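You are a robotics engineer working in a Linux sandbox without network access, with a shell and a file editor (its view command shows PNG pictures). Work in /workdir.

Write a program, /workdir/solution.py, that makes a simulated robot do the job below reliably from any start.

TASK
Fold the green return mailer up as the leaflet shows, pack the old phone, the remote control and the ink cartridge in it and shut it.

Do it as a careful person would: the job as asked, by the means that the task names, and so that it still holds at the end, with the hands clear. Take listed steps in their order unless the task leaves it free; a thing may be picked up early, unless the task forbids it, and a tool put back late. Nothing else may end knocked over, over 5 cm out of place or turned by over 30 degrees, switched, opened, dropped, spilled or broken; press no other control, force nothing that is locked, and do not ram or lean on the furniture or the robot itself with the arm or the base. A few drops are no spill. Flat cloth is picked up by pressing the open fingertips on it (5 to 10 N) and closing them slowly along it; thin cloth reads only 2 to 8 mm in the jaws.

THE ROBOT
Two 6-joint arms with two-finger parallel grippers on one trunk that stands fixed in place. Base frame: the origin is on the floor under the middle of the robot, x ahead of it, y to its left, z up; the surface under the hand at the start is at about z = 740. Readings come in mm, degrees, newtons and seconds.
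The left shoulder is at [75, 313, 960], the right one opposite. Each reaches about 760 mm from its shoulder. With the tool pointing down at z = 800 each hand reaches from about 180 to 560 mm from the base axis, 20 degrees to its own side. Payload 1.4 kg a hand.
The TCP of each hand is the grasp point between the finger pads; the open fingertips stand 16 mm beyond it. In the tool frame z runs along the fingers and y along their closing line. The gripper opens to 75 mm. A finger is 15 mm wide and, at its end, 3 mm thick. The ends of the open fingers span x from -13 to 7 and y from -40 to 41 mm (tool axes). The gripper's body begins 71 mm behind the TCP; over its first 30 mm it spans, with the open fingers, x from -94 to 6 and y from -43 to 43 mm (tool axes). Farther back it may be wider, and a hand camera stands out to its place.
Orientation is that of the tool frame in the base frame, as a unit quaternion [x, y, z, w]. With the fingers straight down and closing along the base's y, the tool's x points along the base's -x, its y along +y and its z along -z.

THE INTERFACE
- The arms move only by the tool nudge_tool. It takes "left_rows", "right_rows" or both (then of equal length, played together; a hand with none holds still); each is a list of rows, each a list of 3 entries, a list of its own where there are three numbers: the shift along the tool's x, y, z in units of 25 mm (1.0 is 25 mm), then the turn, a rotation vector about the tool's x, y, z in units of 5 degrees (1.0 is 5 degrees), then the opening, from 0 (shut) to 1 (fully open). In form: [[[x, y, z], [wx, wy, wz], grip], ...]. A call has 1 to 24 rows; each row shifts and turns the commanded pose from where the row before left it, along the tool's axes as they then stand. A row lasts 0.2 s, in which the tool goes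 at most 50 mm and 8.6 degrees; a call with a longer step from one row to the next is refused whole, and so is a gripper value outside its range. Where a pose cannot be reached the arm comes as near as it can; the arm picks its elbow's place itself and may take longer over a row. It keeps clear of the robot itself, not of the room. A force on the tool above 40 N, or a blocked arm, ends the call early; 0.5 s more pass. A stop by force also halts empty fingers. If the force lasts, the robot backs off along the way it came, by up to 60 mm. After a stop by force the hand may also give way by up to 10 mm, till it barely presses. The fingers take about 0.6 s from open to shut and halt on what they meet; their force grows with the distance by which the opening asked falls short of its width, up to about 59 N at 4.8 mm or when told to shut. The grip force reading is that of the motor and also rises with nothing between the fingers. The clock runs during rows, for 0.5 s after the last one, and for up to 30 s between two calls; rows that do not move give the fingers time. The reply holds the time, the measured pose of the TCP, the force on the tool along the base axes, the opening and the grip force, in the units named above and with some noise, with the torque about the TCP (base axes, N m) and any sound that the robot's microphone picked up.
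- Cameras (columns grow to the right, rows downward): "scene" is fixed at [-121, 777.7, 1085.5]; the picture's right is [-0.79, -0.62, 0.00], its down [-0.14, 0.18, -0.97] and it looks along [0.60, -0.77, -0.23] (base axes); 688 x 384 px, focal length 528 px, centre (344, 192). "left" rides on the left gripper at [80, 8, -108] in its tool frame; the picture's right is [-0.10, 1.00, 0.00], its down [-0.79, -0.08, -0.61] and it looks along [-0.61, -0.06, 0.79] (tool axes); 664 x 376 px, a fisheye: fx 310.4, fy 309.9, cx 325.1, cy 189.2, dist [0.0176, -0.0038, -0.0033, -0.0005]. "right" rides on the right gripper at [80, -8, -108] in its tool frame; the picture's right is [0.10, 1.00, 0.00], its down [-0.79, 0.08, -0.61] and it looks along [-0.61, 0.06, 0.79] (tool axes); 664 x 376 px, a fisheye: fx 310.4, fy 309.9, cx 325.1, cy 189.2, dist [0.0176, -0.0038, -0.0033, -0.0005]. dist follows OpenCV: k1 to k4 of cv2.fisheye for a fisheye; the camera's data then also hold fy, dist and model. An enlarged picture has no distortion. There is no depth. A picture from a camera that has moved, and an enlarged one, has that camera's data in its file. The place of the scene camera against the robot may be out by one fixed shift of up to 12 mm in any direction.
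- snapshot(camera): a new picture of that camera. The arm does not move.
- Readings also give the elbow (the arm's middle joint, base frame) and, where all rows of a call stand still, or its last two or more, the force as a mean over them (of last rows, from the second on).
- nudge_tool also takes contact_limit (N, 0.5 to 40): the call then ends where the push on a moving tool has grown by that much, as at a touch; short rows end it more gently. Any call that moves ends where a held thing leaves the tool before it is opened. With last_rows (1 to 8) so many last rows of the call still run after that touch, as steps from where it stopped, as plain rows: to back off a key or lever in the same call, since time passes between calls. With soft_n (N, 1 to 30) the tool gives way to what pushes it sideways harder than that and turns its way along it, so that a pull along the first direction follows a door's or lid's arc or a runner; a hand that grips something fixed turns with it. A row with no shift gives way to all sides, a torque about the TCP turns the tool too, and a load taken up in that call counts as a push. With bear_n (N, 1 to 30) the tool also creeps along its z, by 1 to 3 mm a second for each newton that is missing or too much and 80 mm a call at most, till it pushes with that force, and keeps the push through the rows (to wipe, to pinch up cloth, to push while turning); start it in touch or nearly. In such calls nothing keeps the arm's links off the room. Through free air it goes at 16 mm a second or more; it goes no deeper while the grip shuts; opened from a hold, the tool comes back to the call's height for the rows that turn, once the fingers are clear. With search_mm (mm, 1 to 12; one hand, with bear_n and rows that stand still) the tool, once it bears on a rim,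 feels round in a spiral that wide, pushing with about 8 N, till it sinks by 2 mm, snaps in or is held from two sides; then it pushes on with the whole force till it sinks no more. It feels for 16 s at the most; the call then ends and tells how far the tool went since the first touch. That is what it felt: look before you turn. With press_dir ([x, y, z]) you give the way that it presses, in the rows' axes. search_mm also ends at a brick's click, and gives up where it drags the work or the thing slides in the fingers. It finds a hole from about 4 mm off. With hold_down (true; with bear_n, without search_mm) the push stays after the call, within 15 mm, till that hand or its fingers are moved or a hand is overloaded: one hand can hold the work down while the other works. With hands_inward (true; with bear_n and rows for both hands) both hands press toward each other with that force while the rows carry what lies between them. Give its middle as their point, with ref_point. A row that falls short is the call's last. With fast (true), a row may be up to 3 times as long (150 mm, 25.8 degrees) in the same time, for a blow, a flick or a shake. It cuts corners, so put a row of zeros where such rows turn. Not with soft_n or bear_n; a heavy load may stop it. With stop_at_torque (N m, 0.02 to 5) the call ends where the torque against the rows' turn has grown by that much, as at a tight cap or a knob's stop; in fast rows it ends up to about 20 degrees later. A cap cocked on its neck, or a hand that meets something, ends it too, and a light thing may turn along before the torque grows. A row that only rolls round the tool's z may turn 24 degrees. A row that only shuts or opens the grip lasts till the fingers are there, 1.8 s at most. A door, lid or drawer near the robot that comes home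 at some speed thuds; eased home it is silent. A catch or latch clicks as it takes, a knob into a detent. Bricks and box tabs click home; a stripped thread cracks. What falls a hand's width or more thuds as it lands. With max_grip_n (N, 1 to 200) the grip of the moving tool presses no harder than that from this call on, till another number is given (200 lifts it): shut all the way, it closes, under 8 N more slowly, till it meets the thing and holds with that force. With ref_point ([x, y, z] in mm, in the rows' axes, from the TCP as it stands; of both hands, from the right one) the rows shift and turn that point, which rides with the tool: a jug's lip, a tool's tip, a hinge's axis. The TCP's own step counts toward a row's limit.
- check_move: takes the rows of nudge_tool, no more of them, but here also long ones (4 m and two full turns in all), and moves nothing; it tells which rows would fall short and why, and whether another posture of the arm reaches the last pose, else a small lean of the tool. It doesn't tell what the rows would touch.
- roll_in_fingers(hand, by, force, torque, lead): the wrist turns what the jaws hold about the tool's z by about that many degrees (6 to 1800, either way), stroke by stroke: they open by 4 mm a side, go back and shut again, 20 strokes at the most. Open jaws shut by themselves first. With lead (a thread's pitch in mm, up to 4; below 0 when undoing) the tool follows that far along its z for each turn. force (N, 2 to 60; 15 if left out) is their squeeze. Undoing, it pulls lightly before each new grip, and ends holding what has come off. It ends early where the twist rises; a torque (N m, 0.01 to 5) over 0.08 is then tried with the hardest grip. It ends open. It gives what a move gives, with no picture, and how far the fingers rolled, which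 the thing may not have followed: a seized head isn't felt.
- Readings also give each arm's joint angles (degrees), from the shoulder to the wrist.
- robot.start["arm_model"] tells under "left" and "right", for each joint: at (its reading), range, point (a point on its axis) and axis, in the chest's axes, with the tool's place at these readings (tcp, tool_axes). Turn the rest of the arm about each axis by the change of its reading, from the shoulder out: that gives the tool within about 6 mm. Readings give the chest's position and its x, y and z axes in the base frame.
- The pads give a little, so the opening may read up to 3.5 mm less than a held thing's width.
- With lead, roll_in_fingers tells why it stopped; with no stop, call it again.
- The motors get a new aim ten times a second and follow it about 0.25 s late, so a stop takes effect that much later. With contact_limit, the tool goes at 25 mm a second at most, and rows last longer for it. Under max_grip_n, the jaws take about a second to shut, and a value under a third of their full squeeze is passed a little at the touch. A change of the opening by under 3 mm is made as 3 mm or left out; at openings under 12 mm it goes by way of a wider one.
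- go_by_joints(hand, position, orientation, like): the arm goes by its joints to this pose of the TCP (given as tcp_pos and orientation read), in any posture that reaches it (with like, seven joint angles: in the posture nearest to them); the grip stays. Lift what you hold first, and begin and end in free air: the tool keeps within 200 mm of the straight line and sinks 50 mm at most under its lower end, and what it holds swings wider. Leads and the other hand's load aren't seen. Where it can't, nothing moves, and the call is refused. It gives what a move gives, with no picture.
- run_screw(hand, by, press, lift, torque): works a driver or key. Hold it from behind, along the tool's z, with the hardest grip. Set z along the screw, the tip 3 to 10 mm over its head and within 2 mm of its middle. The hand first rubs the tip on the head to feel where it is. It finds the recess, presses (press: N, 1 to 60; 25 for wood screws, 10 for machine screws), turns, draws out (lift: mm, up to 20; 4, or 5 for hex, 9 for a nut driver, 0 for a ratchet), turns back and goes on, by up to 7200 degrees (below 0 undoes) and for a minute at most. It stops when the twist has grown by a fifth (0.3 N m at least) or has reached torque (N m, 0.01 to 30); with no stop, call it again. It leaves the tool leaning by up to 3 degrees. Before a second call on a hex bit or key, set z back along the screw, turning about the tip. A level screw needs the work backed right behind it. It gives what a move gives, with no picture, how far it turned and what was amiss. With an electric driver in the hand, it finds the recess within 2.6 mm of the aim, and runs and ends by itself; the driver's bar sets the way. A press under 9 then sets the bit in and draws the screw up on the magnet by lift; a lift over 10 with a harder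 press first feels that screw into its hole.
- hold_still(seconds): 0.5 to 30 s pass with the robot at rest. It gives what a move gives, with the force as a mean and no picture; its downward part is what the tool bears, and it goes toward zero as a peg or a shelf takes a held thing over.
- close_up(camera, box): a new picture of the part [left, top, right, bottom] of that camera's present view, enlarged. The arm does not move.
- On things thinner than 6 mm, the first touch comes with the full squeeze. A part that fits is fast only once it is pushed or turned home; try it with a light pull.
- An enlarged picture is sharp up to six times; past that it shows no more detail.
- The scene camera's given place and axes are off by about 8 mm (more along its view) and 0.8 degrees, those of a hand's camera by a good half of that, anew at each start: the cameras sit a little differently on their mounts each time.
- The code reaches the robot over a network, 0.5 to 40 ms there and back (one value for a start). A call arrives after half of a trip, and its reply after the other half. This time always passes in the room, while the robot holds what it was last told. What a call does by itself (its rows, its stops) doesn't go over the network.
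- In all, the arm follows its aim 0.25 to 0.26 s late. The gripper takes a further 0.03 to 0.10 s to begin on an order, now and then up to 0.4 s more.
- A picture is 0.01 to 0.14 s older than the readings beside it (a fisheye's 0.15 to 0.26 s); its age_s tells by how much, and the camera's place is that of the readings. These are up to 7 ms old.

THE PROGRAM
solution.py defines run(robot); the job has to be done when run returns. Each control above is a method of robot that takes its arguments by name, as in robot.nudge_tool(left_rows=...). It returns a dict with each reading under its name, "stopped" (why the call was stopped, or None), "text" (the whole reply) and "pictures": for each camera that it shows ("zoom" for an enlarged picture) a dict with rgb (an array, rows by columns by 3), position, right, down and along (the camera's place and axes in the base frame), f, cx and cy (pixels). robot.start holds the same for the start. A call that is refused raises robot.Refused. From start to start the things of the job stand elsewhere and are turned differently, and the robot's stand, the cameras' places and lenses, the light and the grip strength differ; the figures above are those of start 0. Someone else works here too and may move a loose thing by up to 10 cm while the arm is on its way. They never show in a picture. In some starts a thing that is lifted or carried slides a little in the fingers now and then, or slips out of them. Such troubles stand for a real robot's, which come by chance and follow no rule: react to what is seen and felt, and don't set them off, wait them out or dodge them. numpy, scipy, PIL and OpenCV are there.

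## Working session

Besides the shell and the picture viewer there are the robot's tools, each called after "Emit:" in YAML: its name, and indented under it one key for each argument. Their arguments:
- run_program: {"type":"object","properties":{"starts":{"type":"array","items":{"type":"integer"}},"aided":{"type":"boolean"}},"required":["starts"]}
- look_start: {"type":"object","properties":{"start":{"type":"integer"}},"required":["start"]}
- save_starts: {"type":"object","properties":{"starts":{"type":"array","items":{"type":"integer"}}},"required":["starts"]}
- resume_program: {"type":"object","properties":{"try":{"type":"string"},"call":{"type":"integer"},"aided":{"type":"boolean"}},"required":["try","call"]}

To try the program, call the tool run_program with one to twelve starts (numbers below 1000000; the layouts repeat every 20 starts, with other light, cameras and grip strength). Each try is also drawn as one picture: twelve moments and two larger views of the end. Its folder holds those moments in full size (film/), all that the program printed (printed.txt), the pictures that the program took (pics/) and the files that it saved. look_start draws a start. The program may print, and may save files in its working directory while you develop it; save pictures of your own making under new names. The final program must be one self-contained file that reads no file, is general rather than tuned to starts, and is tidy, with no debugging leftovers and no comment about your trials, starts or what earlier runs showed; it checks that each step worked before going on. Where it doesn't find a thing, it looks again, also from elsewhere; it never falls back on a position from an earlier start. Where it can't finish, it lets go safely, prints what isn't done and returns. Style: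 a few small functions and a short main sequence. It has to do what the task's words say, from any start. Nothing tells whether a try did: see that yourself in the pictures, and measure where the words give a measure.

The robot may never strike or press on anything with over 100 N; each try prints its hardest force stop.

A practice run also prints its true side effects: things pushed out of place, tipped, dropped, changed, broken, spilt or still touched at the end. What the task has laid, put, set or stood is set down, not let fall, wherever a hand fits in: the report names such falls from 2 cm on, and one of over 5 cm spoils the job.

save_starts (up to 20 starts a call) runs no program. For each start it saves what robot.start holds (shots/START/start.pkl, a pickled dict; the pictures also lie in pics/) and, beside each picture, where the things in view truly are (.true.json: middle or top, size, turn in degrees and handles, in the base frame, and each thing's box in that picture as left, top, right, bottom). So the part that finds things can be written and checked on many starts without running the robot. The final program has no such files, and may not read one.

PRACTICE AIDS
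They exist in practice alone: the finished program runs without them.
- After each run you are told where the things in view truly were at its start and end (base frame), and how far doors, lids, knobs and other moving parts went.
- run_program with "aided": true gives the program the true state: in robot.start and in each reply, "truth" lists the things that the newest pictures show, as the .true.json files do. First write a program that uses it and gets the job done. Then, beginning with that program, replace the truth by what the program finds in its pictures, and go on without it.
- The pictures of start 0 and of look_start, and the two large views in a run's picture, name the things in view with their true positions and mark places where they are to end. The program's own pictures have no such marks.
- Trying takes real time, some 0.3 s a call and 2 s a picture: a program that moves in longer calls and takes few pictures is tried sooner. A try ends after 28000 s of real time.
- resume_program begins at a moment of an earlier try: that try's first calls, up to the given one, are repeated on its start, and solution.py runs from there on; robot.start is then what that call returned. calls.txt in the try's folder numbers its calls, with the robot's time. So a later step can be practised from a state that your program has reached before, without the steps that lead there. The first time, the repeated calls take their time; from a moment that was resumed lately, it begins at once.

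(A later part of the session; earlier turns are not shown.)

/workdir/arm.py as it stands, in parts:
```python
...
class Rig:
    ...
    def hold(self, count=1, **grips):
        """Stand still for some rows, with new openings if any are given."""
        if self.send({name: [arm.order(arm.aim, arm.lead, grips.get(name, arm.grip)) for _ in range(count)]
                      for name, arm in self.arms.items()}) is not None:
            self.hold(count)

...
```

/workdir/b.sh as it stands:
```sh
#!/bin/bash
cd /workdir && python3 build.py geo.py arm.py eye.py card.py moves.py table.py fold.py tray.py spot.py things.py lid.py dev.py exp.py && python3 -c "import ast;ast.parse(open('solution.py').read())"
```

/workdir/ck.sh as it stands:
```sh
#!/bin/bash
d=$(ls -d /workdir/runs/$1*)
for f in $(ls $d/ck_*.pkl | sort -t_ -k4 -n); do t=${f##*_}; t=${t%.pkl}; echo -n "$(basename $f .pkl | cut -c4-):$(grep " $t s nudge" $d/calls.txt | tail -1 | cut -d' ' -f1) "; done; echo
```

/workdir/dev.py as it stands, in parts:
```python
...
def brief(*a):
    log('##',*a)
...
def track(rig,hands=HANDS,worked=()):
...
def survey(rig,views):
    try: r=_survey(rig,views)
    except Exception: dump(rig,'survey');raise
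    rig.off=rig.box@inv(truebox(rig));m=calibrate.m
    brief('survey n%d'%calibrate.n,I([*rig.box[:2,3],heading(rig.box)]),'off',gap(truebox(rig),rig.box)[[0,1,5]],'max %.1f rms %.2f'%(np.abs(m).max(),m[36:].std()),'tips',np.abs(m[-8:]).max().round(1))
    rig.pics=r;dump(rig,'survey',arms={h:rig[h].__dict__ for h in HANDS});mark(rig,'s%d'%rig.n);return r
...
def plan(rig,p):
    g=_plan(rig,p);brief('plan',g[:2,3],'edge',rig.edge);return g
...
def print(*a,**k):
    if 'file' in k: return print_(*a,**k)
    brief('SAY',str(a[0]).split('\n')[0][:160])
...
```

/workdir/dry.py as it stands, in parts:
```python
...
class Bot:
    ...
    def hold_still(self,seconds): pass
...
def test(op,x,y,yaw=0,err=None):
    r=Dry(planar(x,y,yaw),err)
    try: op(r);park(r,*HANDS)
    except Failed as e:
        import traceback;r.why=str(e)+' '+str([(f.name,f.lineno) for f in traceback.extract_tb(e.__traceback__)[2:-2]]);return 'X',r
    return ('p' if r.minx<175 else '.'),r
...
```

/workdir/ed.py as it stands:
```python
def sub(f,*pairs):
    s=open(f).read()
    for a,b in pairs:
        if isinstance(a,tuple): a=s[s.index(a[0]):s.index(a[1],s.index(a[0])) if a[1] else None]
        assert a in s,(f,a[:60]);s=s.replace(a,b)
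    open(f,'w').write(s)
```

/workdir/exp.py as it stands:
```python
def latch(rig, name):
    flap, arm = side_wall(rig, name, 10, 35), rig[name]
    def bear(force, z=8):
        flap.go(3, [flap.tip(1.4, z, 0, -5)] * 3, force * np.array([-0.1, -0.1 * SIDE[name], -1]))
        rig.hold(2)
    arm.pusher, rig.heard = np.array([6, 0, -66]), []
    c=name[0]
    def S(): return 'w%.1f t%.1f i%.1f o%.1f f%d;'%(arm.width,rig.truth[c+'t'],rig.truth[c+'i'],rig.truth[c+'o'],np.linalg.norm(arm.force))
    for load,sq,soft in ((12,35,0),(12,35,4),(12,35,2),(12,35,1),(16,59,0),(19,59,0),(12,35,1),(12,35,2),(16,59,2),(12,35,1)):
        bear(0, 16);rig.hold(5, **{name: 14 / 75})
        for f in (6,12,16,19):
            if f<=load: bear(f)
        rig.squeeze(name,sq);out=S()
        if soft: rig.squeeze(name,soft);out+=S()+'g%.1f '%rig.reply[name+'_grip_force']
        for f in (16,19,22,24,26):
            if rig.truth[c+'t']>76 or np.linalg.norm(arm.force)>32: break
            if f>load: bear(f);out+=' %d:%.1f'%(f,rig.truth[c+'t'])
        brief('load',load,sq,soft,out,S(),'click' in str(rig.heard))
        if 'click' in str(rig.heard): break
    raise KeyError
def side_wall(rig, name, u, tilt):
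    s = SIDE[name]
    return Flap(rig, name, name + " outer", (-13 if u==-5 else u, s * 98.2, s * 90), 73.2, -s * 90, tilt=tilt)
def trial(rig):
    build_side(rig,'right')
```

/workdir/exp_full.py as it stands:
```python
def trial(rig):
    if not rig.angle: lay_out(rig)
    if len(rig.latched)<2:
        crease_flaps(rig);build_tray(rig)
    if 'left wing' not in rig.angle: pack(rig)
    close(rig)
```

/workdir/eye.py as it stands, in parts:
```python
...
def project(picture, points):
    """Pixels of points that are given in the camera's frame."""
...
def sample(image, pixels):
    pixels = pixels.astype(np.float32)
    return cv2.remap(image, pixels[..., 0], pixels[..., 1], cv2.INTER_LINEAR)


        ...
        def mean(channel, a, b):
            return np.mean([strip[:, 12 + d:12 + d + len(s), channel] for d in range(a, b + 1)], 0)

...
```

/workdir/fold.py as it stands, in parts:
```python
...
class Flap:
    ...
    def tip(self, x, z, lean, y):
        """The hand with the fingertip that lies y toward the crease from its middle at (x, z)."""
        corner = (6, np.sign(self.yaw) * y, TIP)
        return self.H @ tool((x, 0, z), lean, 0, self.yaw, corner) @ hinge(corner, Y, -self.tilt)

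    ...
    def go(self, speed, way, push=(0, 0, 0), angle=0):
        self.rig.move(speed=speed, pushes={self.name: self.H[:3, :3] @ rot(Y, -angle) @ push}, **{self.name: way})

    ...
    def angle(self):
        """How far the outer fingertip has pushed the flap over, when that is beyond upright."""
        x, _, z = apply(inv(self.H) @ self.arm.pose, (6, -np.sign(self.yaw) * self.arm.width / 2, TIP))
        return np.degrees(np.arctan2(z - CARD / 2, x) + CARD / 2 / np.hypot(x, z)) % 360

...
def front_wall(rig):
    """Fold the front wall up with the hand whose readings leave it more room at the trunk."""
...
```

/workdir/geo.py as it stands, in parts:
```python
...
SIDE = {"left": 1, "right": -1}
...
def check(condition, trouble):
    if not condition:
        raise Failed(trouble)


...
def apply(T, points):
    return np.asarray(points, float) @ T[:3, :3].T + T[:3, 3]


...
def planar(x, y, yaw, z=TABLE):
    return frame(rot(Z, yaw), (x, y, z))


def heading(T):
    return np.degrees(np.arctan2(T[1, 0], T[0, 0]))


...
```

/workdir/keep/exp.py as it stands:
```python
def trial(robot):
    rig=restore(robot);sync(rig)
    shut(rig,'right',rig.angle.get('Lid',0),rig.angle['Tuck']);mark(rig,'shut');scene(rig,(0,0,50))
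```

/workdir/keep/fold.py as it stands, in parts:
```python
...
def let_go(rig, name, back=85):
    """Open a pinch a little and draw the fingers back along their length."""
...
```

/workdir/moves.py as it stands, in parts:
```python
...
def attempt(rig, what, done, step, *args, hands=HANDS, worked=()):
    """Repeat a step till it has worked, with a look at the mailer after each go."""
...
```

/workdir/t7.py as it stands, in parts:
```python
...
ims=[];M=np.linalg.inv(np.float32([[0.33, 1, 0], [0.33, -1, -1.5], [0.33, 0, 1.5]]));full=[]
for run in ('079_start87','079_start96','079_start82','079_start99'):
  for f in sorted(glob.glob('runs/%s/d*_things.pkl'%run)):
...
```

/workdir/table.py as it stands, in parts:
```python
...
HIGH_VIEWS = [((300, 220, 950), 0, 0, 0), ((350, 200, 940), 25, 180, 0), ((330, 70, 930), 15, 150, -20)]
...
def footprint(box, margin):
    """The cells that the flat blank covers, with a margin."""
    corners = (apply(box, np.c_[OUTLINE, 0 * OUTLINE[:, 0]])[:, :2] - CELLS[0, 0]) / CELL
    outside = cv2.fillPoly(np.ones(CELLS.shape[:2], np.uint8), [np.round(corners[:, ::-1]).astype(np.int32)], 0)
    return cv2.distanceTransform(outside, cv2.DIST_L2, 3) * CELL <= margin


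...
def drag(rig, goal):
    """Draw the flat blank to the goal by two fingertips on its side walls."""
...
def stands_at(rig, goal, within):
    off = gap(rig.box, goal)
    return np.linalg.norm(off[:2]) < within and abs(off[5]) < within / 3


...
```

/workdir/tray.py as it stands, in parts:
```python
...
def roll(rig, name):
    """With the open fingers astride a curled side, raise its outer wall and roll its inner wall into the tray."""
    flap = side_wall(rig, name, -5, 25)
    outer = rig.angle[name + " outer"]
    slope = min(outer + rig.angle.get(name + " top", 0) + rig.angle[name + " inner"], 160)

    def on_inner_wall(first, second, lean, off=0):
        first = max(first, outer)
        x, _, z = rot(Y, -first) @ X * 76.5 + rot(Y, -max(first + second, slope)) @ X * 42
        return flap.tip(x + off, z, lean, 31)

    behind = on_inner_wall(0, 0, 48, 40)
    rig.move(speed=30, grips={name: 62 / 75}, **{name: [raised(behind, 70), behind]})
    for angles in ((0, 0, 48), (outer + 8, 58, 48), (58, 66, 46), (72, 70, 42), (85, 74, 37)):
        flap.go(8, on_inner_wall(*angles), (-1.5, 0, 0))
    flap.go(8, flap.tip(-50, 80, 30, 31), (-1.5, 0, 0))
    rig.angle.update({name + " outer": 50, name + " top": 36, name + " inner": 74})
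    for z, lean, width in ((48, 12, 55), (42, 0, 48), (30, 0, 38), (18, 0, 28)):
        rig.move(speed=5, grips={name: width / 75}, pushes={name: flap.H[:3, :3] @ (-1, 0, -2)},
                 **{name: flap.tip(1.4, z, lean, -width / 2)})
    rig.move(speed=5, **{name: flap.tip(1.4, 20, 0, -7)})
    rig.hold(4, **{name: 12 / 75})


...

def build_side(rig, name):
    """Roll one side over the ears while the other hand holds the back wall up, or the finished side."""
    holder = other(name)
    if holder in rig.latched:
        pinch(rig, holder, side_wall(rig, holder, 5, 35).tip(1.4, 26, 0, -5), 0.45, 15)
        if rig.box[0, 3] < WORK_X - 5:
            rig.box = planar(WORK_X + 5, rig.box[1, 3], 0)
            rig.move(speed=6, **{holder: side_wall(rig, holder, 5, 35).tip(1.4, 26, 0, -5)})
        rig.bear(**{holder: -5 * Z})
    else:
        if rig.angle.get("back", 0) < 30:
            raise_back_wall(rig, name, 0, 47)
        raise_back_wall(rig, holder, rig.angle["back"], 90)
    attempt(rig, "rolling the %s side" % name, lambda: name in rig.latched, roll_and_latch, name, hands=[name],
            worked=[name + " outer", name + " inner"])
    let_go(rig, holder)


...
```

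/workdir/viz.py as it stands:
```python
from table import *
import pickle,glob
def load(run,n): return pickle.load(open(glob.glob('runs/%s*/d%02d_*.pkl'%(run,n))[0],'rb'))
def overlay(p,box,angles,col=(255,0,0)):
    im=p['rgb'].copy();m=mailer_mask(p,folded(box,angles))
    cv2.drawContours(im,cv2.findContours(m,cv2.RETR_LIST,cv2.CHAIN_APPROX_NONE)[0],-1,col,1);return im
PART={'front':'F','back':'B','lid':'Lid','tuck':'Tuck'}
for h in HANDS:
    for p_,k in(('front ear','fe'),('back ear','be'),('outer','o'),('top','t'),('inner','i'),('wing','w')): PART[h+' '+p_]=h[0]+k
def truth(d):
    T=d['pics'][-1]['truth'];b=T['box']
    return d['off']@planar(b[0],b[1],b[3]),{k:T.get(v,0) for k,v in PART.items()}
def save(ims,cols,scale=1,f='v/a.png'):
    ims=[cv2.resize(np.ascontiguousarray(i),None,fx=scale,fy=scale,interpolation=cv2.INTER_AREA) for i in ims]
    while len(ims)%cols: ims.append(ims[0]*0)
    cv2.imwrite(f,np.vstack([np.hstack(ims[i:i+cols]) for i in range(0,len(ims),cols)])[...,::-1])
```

```bash
cd /workdir && sed -n '/^def climb/,$p' card.py; grep -n "latched" *.py | grep -v "^solution\|_old\|^exp\|^keep"
```

```text
def climb(score, x, strides):
    """Better the score by steps along each number and along the way gone so far, with ever shorter strides."""
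    x, best = np.array(x, float), score(x)
    for stride in strides:
        for _ in range(8):
            start = x
            for step in [*np.diag(stride * np.ones(len(x))), None]:
                for way in (x - start,) if step is None else (step, -step):
                    while (value := score(x + way)) > best:
                        x, best = x + way, value
            if x is start:
                break
    return x


def fit_mailer(pictures, box, angles, worked=(), anywhere=False):
    """The pose and the angles at which the mailer best covers what is green, and how well it does so."""
    parts = list(angles)
    first = np.array([box[0, 3], box[1, 3], heading(box)] + [angles[part] for part in parts])
    doubt = np.array([part in worked for part in parts], float)
    stops = np.array([STOPS.get(part.split()[-1], 125) for part in parts])
    weights = []
    for picture in pictures:
        green, wood, light = cv2.split(colours(picture))
        weights.append(green - (1 - green) * np.maximum(wood, 0.4 * (light > 0.55)).astype(np.float32))

    def masks(x):
        poses = folded(planar(*x[:3]), dict(zip(parts, x[3:])))
        return [mailer_mask(picture, poses) for picture in pictures]

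    def score(x):
        off = (x - first)[3:] ** 2
        cost = 0.5 * off / (1 + doubt * off / 300) + 100 * np.maximum(x[3:] - stops, 0)
        return sum(map(total, weights, masks(x))) - cost.sum()

    x = first
    if anywhere:
        shifts = np.arange(-160, 161, 40)
        x = max((x + np.r_[a, b, c, np.zeros(len(parts))] for a in shifts for b in shifts for c in (-25, 0, 25)), key=score)
        x = np.r_[climb(lambda y: score(np.r_[y, first[3:]]), x[:3], (16, 6)), first[3:]]
    free = np.eye(len(x))[[3 + parts.index(part) for part in worked]]
    for stride in (3, 1.5):
        tried = itertools.product(*[range(-48 * (part == "back"), 110, 6 * len(worked)) for part in worked])
        x = max([x] + [x + (angle - free @ x) @ free for angle in tried if worked], key=score)
        x = climb(score, x, (stride, stride / 3))
    good = sum(total(np.maximum(w, 0), mask) for w, mask in zip(weights, masks(x)))
    bad = sum(total(np.maximum(-w, 0), mask) for w, mask in zip(weights, masks(x)))
    return planar(*x[:3]), dict(zip(parts, x[3:])), good / (good + bad + 1000)
arm.py:153:        self.box, self.angle, self.latched, self.edge = planar(340, 0, 0), {}, set(), None
dry.py:10:        s.robot=Bot();s.arms={h:Arm(S,h) for h in HANDS};s.heard=['click'];s.box=box;s.minx=999;s.latched=set();s.edge=400
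tray.py:83:    rig.latched.add(name)
tray.py:96:    if holder in rig.latched:
tray.py:106:    attempt(rig, "rolling the %s side" % name, lambda: name in rig.latched, roll_and_latch, name, hands=[name],
tray.py:114:        attempt(rig, "building the %s side" % name, lambda: name in rig.latched, build_side, name, worked=["back", name + " outer"])
```

```bash
cd /workdir && cp exp_full.py exp.py && python3 - <<'E'
from ed import sub
sub('tray.py',
('side_wall(rig, name, -5, 25)','side_wall(rig, name, -13, 25)'),
(('def latch(','def build_side'),'''def latch(rig, name):
    """Bear on the wall's top with the palm, squeeze the tabs along the floor into their slots, ease the grip and press them home."""
    flap, arm = side_wall(rig, name, 10, 35), rig[name]

    def bear(*forces, z=8):
        for force in forces:
            if force < 17 or np.linalg.norm(arm.force) < 30:
                flap.go(3, [flap.tip(1.4, z, 0, -5)] * 3, force * np.array([-0.1, -0.1 * SIDE[name], -1]))
                rig.hold(2)

    arm.pusher, rig.heard = np.array([6, 0, -66]), []
    for load in (14, 12, 16):
        bear(0, z=16)
        rig.hold(2, **{name: 14 / 75})
        bear(6, load)
        for squeeze in (200, 2):
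            rig.squeeze(name, squeeze)
        check(6 < arm.width < 14, "the fingers do not hold the side's two walls")
        bear(16, 19, 22)
        rig.hold(20, **{name: 14 / 75})
        if "click" in str(rig.heard):
            break
    rig.robot.hold_still(seconds=6)
    bear(0, z=16)
    check("click" in str(rig.heard), "the tabs did not click")
    let_go(rig, name)


def roll_and_latch(rig, name):
    """Roll a side and latch it, unless it is seen to stand by itself."""
    track(rig, [name], [name + " outer", name + " inner"])
    if rig.angle[name + " outer"] < 82:
        roll(rig, name)
        latch(rig, name)
    rig.angle.update({name + " outer": 90, name + " top": 87, name + " inner": 93, "front": 88, "back": 89})
    rig.latched.add(name)


'''))
E
sed -n '/def prise/,$p' fold.py; grep -a '^##' runs/079_start92/log.txt | cut -c1-200 | tail -22
```

```text
    def prise(self, top, squeeze):
        """Lift the flat flap: one fingertip bears on the card by the crease while the other pad takes the edge."""
        rig, arm, name = self.rig, self.arm, self.name
        opening = min(75, self.length + 4)
        foot = self.length + 6 - opening

        def bear(angles, force, share):
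            arm.pusher = np.array([6, np.sign(self.yaw) * share * arm.width / 2, TIP])
            self.go(8, [self.tip(foot, CARD - 0.5, 2.8 - a, arm.width / 2) for a in angles], -force * Z)

        above = self.tip(foot, CARD, 2.8, opening / 2)
        approach(rig, opening / 75, **{name: raised(above, 70)})
        self.go(12, raised(above, 6))
        rig.settle(name)
        bear([0, 0, 0], 4, 0)
        bear([0, 0, 0], 15, 0)
        rig.squeeze(name, 20, (opening - 12) / 75)
        foot += 4
        bear([0, 0, 0], 15, 0.7)
        rig.squeeze(name, squeeze, (opening - 28) / 75)
        bear([2, 4, 6], 15, 1)
        bear(np.linspace(10, top, 6), 15, 1)
        check(arm.width > opening - 24, "the flap did not come up")
        self.go(4, raised(arm.goal, 3))
        rig.hold(3, **{name: 1})
        arm.pusher = TIP * Z
        self.go(20, raised(self.pad(self.length + 6, 0), 40))

    def start(self, top, squeeze):
        """Prise the flap up unless it stands open already."""
        if self.rig.angle.get(self.part, 0) < 20:
            self.prise(top, squeeze)
            self.rig.angle[self.part] = 12
        else:
            approach(self.rig, 1, **{self.name: raised(self.pad(self.length + 6, 0), 80)})

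    def carry(self, start, top=70):
        """Put the outer pad behind the edge of the flap, which stands at `start` degrees, and carry it up."""
        up = min(self.length * np.sin(np.radians(start)) - 1, 27)
        self.go(12, frame(p=self.H[:3, 0] * 8) @ self.pad(self.length, start, up))
        self.go(4, self.pad(self.length, start, up), (-4, 0, 0))
        self.go(8, [self.pad(self.length, a, up) for a in np.linspace(min(start + 10, top), top, 5)], (-1.5, 0, 3), top)

    def angle(self):
        """How far the outer fingertip has pushed the flap over, when that is beyond upright."""
        x, _, z = apply(inv(self.H) @ self.arm.pose, (6, -np.sign(self.yaw) * self.arm.width / 2, TIP))
        return np.degrees(np.arctan2(z - CARD / 2, x) + CARD / 2 / np.hypot(x, z)) % 360

    def overfold(self, top, seconds, force, rest):
        """Push the flap far past upright and keep it there, so that it springs back to upright."""
        self.carry(np.clip(self.rig.angle[self.part], 12, 70))
        aim, radius = top - 6, self.length - 12
        self.go(8, [self.pad(radius, angle) for angle in np.linspace(90, aim, 4)], force * Z, aim)
        for _ in range(5):
            self.rig.hold(1)
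            short = top - self.angle()
            if short < 2:
                break
            aim += min(short, 10)
            self.go(8, self.pad(radius, aim), force * Z, aim)
        self.rig.robot.hold_still(seconds=seconds)
        self.rig.angle[self.part] = rest
        lift(self.rig, self.length + 10, self.name)


def pin(rig, name, u, v, lean, force, z=CARD):
    """Hold the mailer down with a hand that leans to its own side; v counts toward that side."""
    s = SIDE[name]
    press(rig, force, **{name: rig.box @ standing((u, s * v, z), lean, s * 90, 0)})


def near_hand(rig):
    return HANDS[int(rig.box[1, 3] < 0)]


def front_wall(rig):
    """Fold the front wall up with the hand whose readings leave it more room at the trunk."""
    flaps = [Flap(rig, name, "front", (-56.5, s * 45, 180), 73.2, s * 90, lean=4) for name, s in SIDE.items()]
    flap = max(flaps, key=lambda flap: flap.arm.fk(flap.arm.solve(flap.pad(80, 0), flap.arm.aim)[0])[0, 3])
    flap.start(34, 13)
    pin(rig, other(flap.name), 30, 45, 35, 19)
    flap.overfold(140, 25, 3.5, 83)
    lift(rig, 60, other(flap.name))


def back_ear(rig, name):
    s = SIDE[name]
    flap = Flap(rig, name, name + " back ear", (82, s * 95, s * 90), 52, -s * 90,
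                tilt=np.interp(-s * rig.box[1, 3], (30, 90), (15, 28)))
    flap.start(34, 8)
    pin(rig, other(name), 5, 50, 25, 17)
    flap.overfold(152, 3, 1.5, 89)
    lift(rig, 60, other(name))


def front_ear(rig, name):
    """Pinch an ear of the standing front wall and turn it far inward with the wrist."""
    s, part = SIDE[name], name + " front ear"
    wall = rig.box @ hinge((-56.5, 0, CARD / 2), Y, rig.angle["front"] - 90)
    crease = np.array([apply(inv(rig.box) @ wall, (-56.5, 0, 42))[0] + 2, s * 95, 42])

    def at(angle, turn=0):
        return rig.box @ hinge(crease, Z, -s * angle) @ tool(crease + s * 32 * Y, yaw=s * (90 - turn))

    pin(rig, other(name), 0, 135, 20, 15)
    approach(rig, 0.55, **{name: raised(at(0, 20), 50)})
    rig.move(speed=12, **{name: at(0, 20)})
    rig.move(speed=4, grips={name: 0.1}, **{name: at(20)})
    rig.squeeze(name, 200)
    rig.move(speed=12, **{name: [at(angle) for angle in np.linspace(20, 150, 14)]})
    check(rig[name].width > 1.2, "the ear is not in the fingers")
    rig.robot.hold_still(seconds=12)
    rig.move(speed=12, **{name: [at(angle) for angle in np.linspace(150, 88, 7)]})
    rig.hold(2, **{name: 0.3})
    rig.angle[part] = 88
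    lift(rig, 60, *HANDS)


def curl(rig, name):
    """Bend both creases of a side so far that its inner wall can be rolled over later."""
    s = SIDE[name]
    flap = Flap(rig, name, name + " inner", (0, s * 174.7, s * 90), 74.7, -s * 90)
    flap.start(38, 9)
    pin(rig, other(name), 0, 0, 20, 17)
    flap.carry(10, 65)
    flap.go(16, [flap.pad(flap.length, 45, 13), flap.pad(flap.length + 12, 25, 13)])
    flap.carry(22, 70)

    def on_inner_wall(outer, inner):
        x, _, z = rot(Y, -outer) @ X * 76.5 + rot(Y, -outer - inner) @ X * 50
        return flap.tip(x - 76.5, z, 15, -37.5)

    way = [on_inner_wall(*angles) for angles in ((5, 75), (15, 80), (30, 85), (45, 95))]
    for pose in way:
        flap.go(8, pose, (-2, 0, 0))
    flap.go(16, [way[2], frame(p=rig.box[:3, 1] * s * 30) @ way[2]])
    rig.angle.update({name + " outer": 26, name + " inner": 32})
    lift(rig, 60, *HANDS)


def crease_flaps(rig):
    def beyond(part, angle):
        return lambda: rig.angle.get(part, 0) > angle

    attempt(rig, "folding the front wall", beyond("front", 72), front_wall, worked=["front"])
    for ear, step in (("back ear", back_ear), ("front ear", front_ear)):
        for name in HANDS:
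            part = name + " " + ear
            attempt(rig, "folding the " + part, beyond(part, 68), step, name, worked=[part] * (step is back_ear))
    for name in HANDS:
        attempt(rig, "curling the %s side" % name, beyond(name + " outer", 12), curl, name,
                worked=[name + " outer", name + " inner"])
## survey n8 [250 10 0] off [1.  2.7 0.6] max 4.4 rms 0.75 tips 0.9
## plan [332. -24.] edge 336
## 56 lay_out [328 -25 0] e1.2,-2.6,0.4 q0.97 
## survey n15 [326 -23 0] off [1.2 2.6 1.1] max 4.6 rms 1.26 tips 2.1
## SAY folding the front wall: a move was cut short: [('right', '3', "row 3: the arm would meet the robot's body; short by 5.0 mm and 0.0 degrees; no clear posture rea
## 129 crease_flaps [327 -22 0] e0.5,1.0,-0.0 q0.98 F=-0/0
## ! settle<prise ['right hand out of reach, approached as far as the arm can: row 3 (row 3: the arm would mee']
## SAY folding the front wall: a move was cut short: ["row 3 (row 3: the arm would meet the robot's body; short by 4.0 mm and 0.0 degrees)"]
## 143 crease_flaps [326 -21 0] e0.0,2.0,-0.0 q0.98 F=-0/0
## SAY folding the front wall: a move was cut short: [('right', '3', "row 3: the arm would meet the robot's body; short by 5.0 mm and 0.0 degrees; no clear posture rea
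## 157 crease_flaps [326 -22 0] e0.0,1.5,-0.0 q0.98 F=-0/0
## ! squeeze<prise ['right hand out of reach, approached as far as the arm can: row 3 (row 3: the arm would mee']
## SAY folding the front wall: a move was cut short: ["row 3 (row 3: the arm would meet the robot's body; short by 3.0 mm and 0.0 degrees)"]
## 184 crease_flaps [329 -19 1] e1.0,4.5,-0.5 q0.97 F=4/0
## FAILED folding the front wall [('crease_flaps', 1096), ('attempt', 791), ('check', 23)]
```

```bash
cd /workdir && sed -n '/^def plan/,$p' table.py; cat dry.py | head -50
```

```text
def plan(rig, pictures):
    """Note the table's left edge, and choose a free place for the blank in good reach of both hands."""
    top, seen = from_above(pictures, 0)
    wood = np.where(seen & ~footprint(rig.box, 8), top[..., 1], 1)
    x, y = CELLS[:, 0, 0], CELLS[0, :, 1]
    taken = (wood < 0.4) & (x > 285)[:, None]
    table = np.percentile(wood[(x > 280) & (x < 700)], 60, axis=0)
    rig.edge = y[np.cumsum((table - 0.85) * (y > 150)).argmax()]

    def cost(place):
        box = planar(*place, 0)
        room = footprint(box, 4)
        for spot in apply(box, [(u, s * v, 0) for u, v in ((0, 262), (85, 158)) for s in (1, -1)]):
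            room |= np.linalg.norm(CELLS - spot[:2], axis=2) < 22
        return (taken & room).sum() + ((place[0] - 348 + 0.1 * abs(place[1])) / 5) ** 2 + (place[1] / 20) ** 2

    return planar(*min(((a, b) for a in range(328, 357, 4) for b in range(-88, 41, 8)), key=cost), 0)


def drag(rig, goal):
    """Draw the flat blank to the goal by two fingertips on its side walls."""
    def tips(box):
        return {name: standing(apply(box, (25, s * 150, CARD)), yaw=-s * 70) for name, s in SIDE.items()}

    press(rig, 5, **tips(rig.box))
    end = {name: goal @ inv(rig.box) @ rig[name].pose for name in HANDS}
    way = {name: unit(end[name][:3, 3] - rig[name].pose[:3, 3]) for name in HANDS}
    rig.move(speed=8, pushes={name: -5 * Z + 2 * way[name] for name in HANDS},
             **{name: frame(p=3 * way[name]) @ end[name] for name in HANDS})
    rig.settle(*HANDS, within=2.5, tries=4)
    for name in HANDS:
        rig[name].relax()
    rig.hold(2)
    lift(rig, 60, *HANDS)
    rig.box = goal


def stands_at(rig, goal, within):
    off = gap(rig.box, goal)
    return np.linalg.norm(off[:2]) < within and abs(off[5]) < within / 3


def lay_out(rig):
    """Find the blank, bring it to a good place and calibrate the arms on it there."""
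    rig.move(speed=40, **{name: frame(p=min(0, 280 - rig[name].goal[0, 3]) * X) @ rig[name].goal for name in HANDS})
    goal = plan(rig, survey(rig, HIGH_VIEWS))
    attempt(rig, "bringing the blank into place", lambda: stands_at(rig, goal, 9), drag, goal)
    survey(rig, LOW_VIEWS)
from lid import *
import lid,things,tray,fold,table,moves,pickle,glob
PARTS=np.array([(95,0,-115),(108,0,-115),(95,12,-104),(95,-12,-104),(-94,43,-60),(-94,-43,-60),(-94,43,-100),(-94,-43,-100),(6,43,-66),(6,-43,-66),(6,40,16),(6,-40,16)],float)
S=pickle.load(open('shots/5/start.pkl','rb'))
class Bot:
    Refused=KeyError
    def hold_still(self,seconds): pass
class Dry(Rig):
    def __init__(s,box,err=None):
        s.robot=Bot();s.arms={h:Arm(S,h) for h in HANDS};s.heard=['click'];s.box=box;s.minx=999;s.latched=set();s.edge=400
        s.angle={'front':82,'tuck':68,'lid':0}
        for h in HANDS:
            a=s[h];s.angle.update({h+' outer':28,h+' inner':35})
            if err is not None: a.set_errors(err[h])
            a.q=a.solve(lookout(s,h),a.home)[0];a.relax()
    def send(s,rows,**o):
        for h,r in rows.items():
            a=s[h];a.q=a.aim;a.width=max(2,a.grip*75)
            for T,_ in r:
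                p=apply(T,PARTS);m=(p[:,2]>795)&(p[:,2]<870)
                if m.any(): s.minx=min(s.minx,p[m,0].min())
        s.heard=['click']
    def anchor(s,h): s[h].relax()
    def settle(s,*a,**k): pass
for m in (lid,things,tray,fold,table,moves): m.check=lambda *a:None;m.track=lambda *a,**k:None
things.hover=lambda rig,name,thing,spot,grasp:(approach(rig,1,**{name:raised(grasp(spot),60)}),spot)[1]
def test(op,x,y,yaw=0,err=None):
    r=Dry(planar(x,y,yaw),err)
    try: op(r);park(r,*HANDS)
    except Failed as e:
        import traceback;r.why=str(e)+' '+str([(f.name,f.lineno) for f in traceback.extract_tb(e.__traceback__)[2:-2]]);return 'X',r
    return ('p' if r.minx<175 else '.'),r
def tab(name,op,xs=(325,340,355,370,385),ys=(-110,-75,-35,0,40),why=True):
    R=[[test(op,x,y) for x in xs] for y in ys]
    print(name.ljust(10),' | '.join(''.join(c for c,_ in row) for row in R),flush=True)
    if why:
        seen=set()
        for row in R:
            for c,r in row:
                if c=='X' and (k:=r.why.split('] ',1)[1]) not in seen: seen.add(k);print('     ',r.box[:2,3],r.why)
```

```bash
cd /workdir && ./ck.sh 079_start92; awk '$1+0>=110 || $1=="##"' runs/079_start92/log.txt | sed -n '5,200p' | grep -v "^## s\|^## p\|lay_out" | cut -c1-330 | head -48; sed -n 47,54p dev.py
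```

```text
s1_33.4:42 t2_59.0:81 s3_115.5:146 t4_130.7:200 t5_144.6:237 t6_158.4:282 t7_185.6:375 
116 mark<survey L[-6 247 218] o[0 -1 -1] w74.9 R[-7 -251 222] o[-1 -1 2] w74.9 
118 approach<prise R[-102 -41 70] o[-3 -1 -1] w74.9 
118 shy 12.0
120 prise<start R[-92 -41 6] o[6 -2 -1] w74.9 
120 shy 9.0
120 settle<prise L[-6 247 218] o[0 -1 0] w74.9 R[-91 -40 5] o[7 -1 -2] w74.9 
120 shy 15.0
121 settle<prise R[-95 -42 4] o[3 -3 -3] w74.9 
121 shy 18.0
123 settle<prise R[-96 -41 4] o[2 -2 -3] w74.9 
123 shy 21.0
123 settle<prise R[-96 -41 4] o[0 0 0] w74.9 
## SAY folding the front wall: a move was cut short: [('right', '3', "row 3: the arm would meet the robot's body; short by 5.0 mm and 0.0 degrees; no clear posture rea
123 shy 3.0
124 let_go<back_off L[-6 247 218] o[0 -1 0] w74.9 R[-95 -42 4] o[1 -1 0] w74.9 
125 let_go<back_off L[-6 247 219] o[0 -1 0] w74.9 R[-95 -42 4] o[1 -1 0] w74.9 
126 let_go<back_off R[-92 -38 71] o[3 4 -3] w74.9 
127 park<let_go R[-90 -33 133] o[5 8 -1] w74.9 
129 park<let_go R[-2 -253 220] o[4 -3 0] w74.9 
## 129 crease_flaps [327 -22 0] e0.5,1.0,-0.0 q0.98 F=-0/0
131 mark<track L[-7 246 219] o[0 -1 0] w74.9 R[-8 -253 219] o[-1 -2 -1] w74.9 
133 approach<prise R[-106 -48 69] o[-8 -9 -2] w74.9 
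133 shy 12.0
135 prise<start R[-93 -42 8] o[5 -3 1] w74.9 
135 shy 9.0
135 settle<prise L[-7 246 219] o[0 -1 0] w74.9 R[-92 -40 8] o[6 -1 1] w74.9 
135 shy 12.0
137 settle<prise R[-96 -41 5] o[0 0 0] w74.9 
## ! settle<prise ['right hand out of reach, approached as far as the arm can: row 3 (row 3: the arm would mee']
## SAY folding the front wall: a move was cut short: ["row 3 (row 3: the arm would meet the robot's body; short by 4.0 mm and 0.0 degrees)"]
137 shy 3.0
138 let_go<back_off L[-7 246 219] o[0 -1 0] w74.9 R[-97 -42 4] o[-1 -1 -1] w74.9 
139 let_go<back_off L[-7 246 219] o[0 -1 0] w74.9 R[-97 -42 4] o[-1 -1 -1] w74.9 
139 shy 3.0
140 let_go<back_off R[-94 -38 74] o[3 4 0] w74.9 
141 park<let_go R[-94 -32 135] o[3 9 1] w74.9 
143 park<let_go R[-5 -254 217] o[1 -4 -3] w74.9 
## 143 crease_flaps [326 -21 0] e0.0,2.0,-0.0 q0.98 F=-0/0
145 mark<track L[-6 245 219] o[0 -1 0] w74.9 R[-9 -252 217] o[-3 -2 -3] w74.9 
147 approach<prise R[-106 -47 68] o[-7 -7 -3] w74.9 
147 shy 12.0
148 prise<start R[-93 -41 6] o[5 -2 -1] w74.9 
148 shy 9.0
149 settle<prise L[-6 245 219] o[0 -1 0] w74.9 R[-92 -39 5] o[6 0 -2] w74.9 
149 shy 15.0
150 settle<prise R[-95 -40 3] o[3 -1 -4] w74.9 
150 shy 21.0
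150 settle<prise R[-95 -40 3] o[0 0 0] w74.9 
_reh=Rig.rehearse
def _rehearsed(rig,orders):
    before={h:[p[0,3] for p,_ in o] for h,o in orders.items()};r=_reh(rig,orders)
    d=max(p[0,3]-x for h,o in orders.items() for (p,_),x in zip(o,before[h]))
    if d>0: log('%.0f'%rig.reply['time_s'] if 'reply' in rig.__dict__ else 0,'shy',d)
    return r
Rig.rehearse=_rehearsed
_look=Rig.look
```

```bash
cd /workdir && sed -n 1,72p table.py; python3 - <<'E'
from viz import *
ims=[]
for run in ('079_start92','079_start78','079_start87'):
    d=load(run,3)
    G=np.dstack(np.meshgrid(np.arange(560,720,.5),np.arange(-160,160,1.),indexing='ij'))
    best=None
    for p in d['pics']:
        P=apply(p['into'],np.dstack([G,np.full(G.shape[:2],741)]));px=project(p,P);s=sample(p['clear'],px)*(P[...,2]>0)
        sc=s.mean()/np.linalg.norm(P[160,160])
        if best is None or sc>best[0]: best=(sc,sample(p['rgb'],px))
    im=np.ascontiguousarray(best[1][::-1,::-1]);ims.append(im)
    for x in range(580,720,20): cv2.putText(im,'%d-'%x,(0,int((720-x)*2)+4),0,.35,(255,0,0))
    print(d['box'][:2,3])
save(ims,3)
E
```

```text
from moves import *
# ---------------------------------------------------- the table and the blank

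HIGH_VIEWS = [((300, 220, 950), 0, 0, 0), ((350, 200, 940), 25, 180, 0), ((330, 70, 930), 15, 150, -20)]
LOW_VIEWS = [((290, 130, 900), 0, 0, 0), ((250, 120, 810), 25, 90, -20), ((400, 100, 820), 20, 0, -80),
             ((330, 20, 830), 25, 150, -30), ((380, 130, 800), 15, -90, 30), ((260, 50, 850), 10, 180, -100),
             ((400, 130, 860), 30, 60, -60)]
CELL = 4
CELLS = np.dstack(np.meshgrid(np.arange(100, 900, CELL), np.arange(-600, 600, CELL), indexing="ij"))


def tour(rig, name, views):
    """Pictures of one hand from its lookout and from the given poses."""
    s, pictures = SIDE[name], [rig.look(name)]
    for (x, y, z), lean, toward, yaw in views:
        try:
            rig.move(speed=40, **{name: tool((x, s * y, z), lean, s * toward, s * yaw)})
        except Failed:
            continue
        rig.hold(1)
        pictures.append(rig.look(name))
    park(rig, name)
    return pictures


def survey(rig, views):
    """Calibrate both arms on pictures of the flat blank, and so find it; gives the pictures."""
    for _ in range(3):
        park(rig, *HANDS)
        tours = {name: tour(rig, name, views) for name in HANDS}
        pictures, good = tours["left"] + tours["right"], []
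        for picture in pictures:
            box = fit_mailer([picture], rig.box, {}, anywhere=True)[0]
            picture["blank"], picture["spread"], picture["edges"] = fit_blank(picture, picture["into"] @ box)
            if picture["edges"] > 80:
                good.append(picture)
                rig.box = box
        if len(good) > 0.7 * len(pictures):
            tips = {name: (tours[name][0], finger_tips(tours[name], rig[name])) for name in HANDS}
            for name in HANDS:
                rig[name].clear = cv2.erode(np.float32(never_dark(tours[name]) > 0.7), np.ones((9, 9)))
            rig.box, misses = calibrate(rig, good, tips, rig.box)
            if np.mean(np.abs(misses) > 5) < 0.03:
                for name, (picture, *_) in tours.items():
                    if picture["edges"] > 80:
                        rig[name].trim = picture["blank"] @ inv(rig.box) @ rig.camera(picture)
                return [dict(p, into=inv(rig.camera(p)), clear=rig[p["hand"]].clear) for p in pictures]
    raise Failed("the flat mailer was not found")


def from_above(pictures, height):
    """The mean colours that the pictures show on the cells of a level plane, and which cells are seen at all."""
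    sums, counts = 0, 0
    for picture in pictures:
        points = apply(picture["into"], np.dstack([CELLS, np.full(CELLS.shape[:2], TABLE + height)]))
        pixels = project(picture, points)
        seen = (sample(picture["clear"], pixels) > 0.99) & (points[..., 2] > 0)
        sums, counts = sums + sample(colours(picture), pixels) * seen[..., None], counts + seen
    return sums / np.maximum(counts, 1)[..., None], counts > 0


def footprint(box, margin):
    """The cells that the flat blank covers, with a margin."""
    corners = (apply(box, np.c_[OUTLINE, 0 * OUTLINE[:, 0]])[:, :2] - CELLS[0, 0]) / CELL
    outside = cv2.fillPoly(np.ones(CELLS.shape[:2], np.uint8), [np.round(corners[:, ::-1]).astype(np.int32)], 0)
    return cv2.distanceTransform(outside, cv2.DIST_L2, 3) * CELL <= margin


def plan(rig, pictures):
    """Note the table's left edge, and choose a free place for the blank in good reach of both hands."""
    top, seen = from_above(pictures, 0)
    wood = np.where(seen & ~footprint(rig.box, 8), top[..., 1], 1)
[326.2211343  -23.44540941]
[337.91942088   1.46841553]
[348.   -0.5]
```

View /workdir/v/a.png

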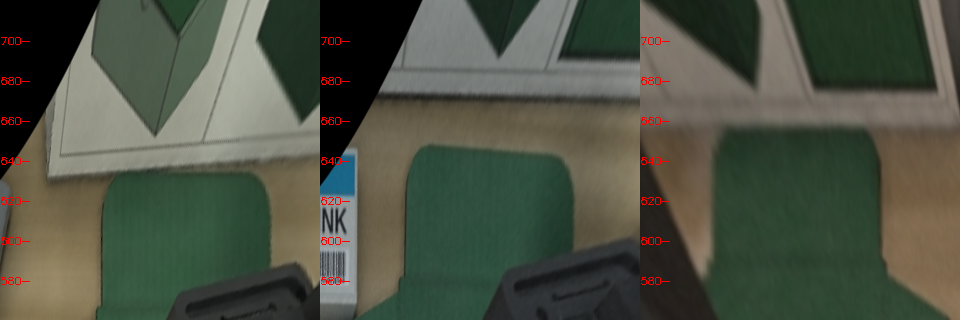

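```bash
cd /workdir && python3 - <<'E'
from ed import sub
sub('table.py',
('''"""Note the table's left edge, and choose a free place for the blank in good reach of both hands."""''',
 '''"""Note the table's left edge, and choose free places in good reach for folding the front wall and for the rest.

    Where there is little room, the first is turned, so that one end of that wall lies clear of the trunk.
    """'''),
('box = planar(*place, 0)','box = planar(*place)'),
('''    return planar(*min(((a, b) for a in range(328, 357, 4) for b in range(-88, 41, 8)), key=cost), 0)
''','''    straight = min(itertools.product(range(328, 357, 4), range(-88, 41, 8), [0]), key=cost)
    turned = min(itertools.product(range(320, 341, 4), range(-48, 41, 8), (-24, 24)), key=cost)
    return planar(*(turned if straight[0] < 340 else straight)), planar(*straight)
'''),
('''def lay_out(rig):''','''def place_blank(rig, goal):
    attempt(rig, "bringing the blank into place", lambda: stands_at(rig, goal, 9), drag, goal)


def lay_out(rig):'''),
('''    goal = plan(rig, survey(rig, HIGH_VIEWS))
    attempt(rig, "bringing the blank into place", lambda: stands_at(rig, goal, 9), drag, goal)
''','''    first, rig.place = plan(rig, survey(rig, HIGH_VIEWS))
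    place_blank(rig, first)
'''))
sub('fold.py',('''front_wall, worked=["front"])
''','''front_wall, worked=["front"])
    if abs(heading(rig.box)) > 10:
        place_blank(rig, rig.place)
'''))
sub('arm.py',('self.box, self.angle, self.latched, self.edge = planar(340, 0, 0), {}, set(), None','self.box, self.angle, self.latched = planar(340, 0, 0), {}, set()\n        self.place = self.edge = None'))
E
sed -n 112,116p dev.py; cat > t9.py <<'E'
from dry import *
def fw(r): r.angle['front']=0;front_wall(r)
for th in (-24,24):
    for y in (-48,-24,0,40):
        out=''
        for x in (320,340):
            for op in (fw,lambda r:drag(r,planar(332,-20,0))):
                c,r=test(op,x,y,th);out+=c
                if c=='X': print(r.why)
            out+=' '
        print(th,y,out)
E
python3 t9.py
cat > t10.py <<'E'
from viz import *
import time
class R: pass
for f in sorted(glob.glob('runs/07[569]*/d01_survey.pkl')):
    d=pickle.load(open(f,'rb'));r=R();r.box=d['box'];a,b=plan(r,d['pics'])
    print(f[9:16],a[:2,3],round(heading(a)),b[:2,3],end=' | ')
E
python3 t10.py
```

```text
_plan=plan
def plan(rig,p):
    g=_plan(rig,p);brief('plan',g[:2,3],'edge',rig.edge);return g
_find=find;_like=likeness
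def likeness(*a):
-24 -48 p. p. 
-24 -24 p. p. 
-24 0 p. p. 
-24 40 p. p. 
24 -48 p. p. 
24 -24 p. p. 
24 0 p. p. 
24 40 p. p. 
start51 [348.   0.] 0 [348.   0.] | start52 [340.  24.] -24 [336. -16.] | start53 [348.   0.] 0 [348.   0.] | start56 [340. -64.] 0 [340. -64.] | start42 [348. -32.] 0 [348. -32.] | start47 [348.   0.] 0 [348.   0.] | start59 [348.   0.] 0 [348.   0.] | start64 [344. -48.] 0 [344. -48.] | start72 [332. -40.] -24 [328. -48.] | start76 [344. -56.] 0 [344. -56.] | start78 [348.   0.] 0 [348.   0.] | start82 [348. -32.] 0 [348. -32.] | start87 [348.   0.] 0 [348.   0.] | start92 [336. -16.] -24 [332. -24.] | start96 [340. -64.] 0 [340. -64.] | start99 [348.   0.] 0 [348.   0.] | 
```

```bash
cd /workdir && python3 - <<'E'
from ed import sub
sub('table.py',
('''    attempt(rig, "bringing the blank into place", lambda: stands_at(rig, goal, 9), drag, goal)
''','''    """Draw the blank to the goal, or near it if something stops it short."""
    within = iter((9, 9, 14, 20, 20))
    attempt(rig, "bringing the blank into place", lambda: stands_at(rig, goal, next(within)), drag, goal)
'''),('room = footprint(box, 4)','room = footprint(box, 8)'))
sub('dev.py',("brief('plan',g[:2,3],'edge'","brief('plan',g[0][:2,3],round(heading(g[0])),g[1][:2,3],'edge'"))
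E
python3 t10.py; ./b.sh
```

```text
start51 [348.   0.] 0 [348.   0.] | start52 [336.  24.] -24 [332. -24.] | start53 [348.   0.] 0 [348.   0.] | start56 [340. -64.] 0 [340. -64.] | start42 [344. -40.] 0 [344. -40.] | start47 [344.  -8.] 0 [344.  -8.] | start59 [348.   0.] 0 [348.   0.] | start64 [348. -48.] 0 [348. -48.] | start72 [328. -40.] -24 [328. -72.] | start76 [340. -56.] 0 [340. -56.] | start78 [348.  -8.] 0 [348.  -8.] | start82 [348. -32.] 0 [348. -32.] | start87 [344.  -8.] 0 [344.  -8.] | start92 [332.  24.] -24 [328. -24.] | start96 [340. -64.] 0 [340. -64.] | start99 [348.   0.] 0 [348.   0.] | 
```

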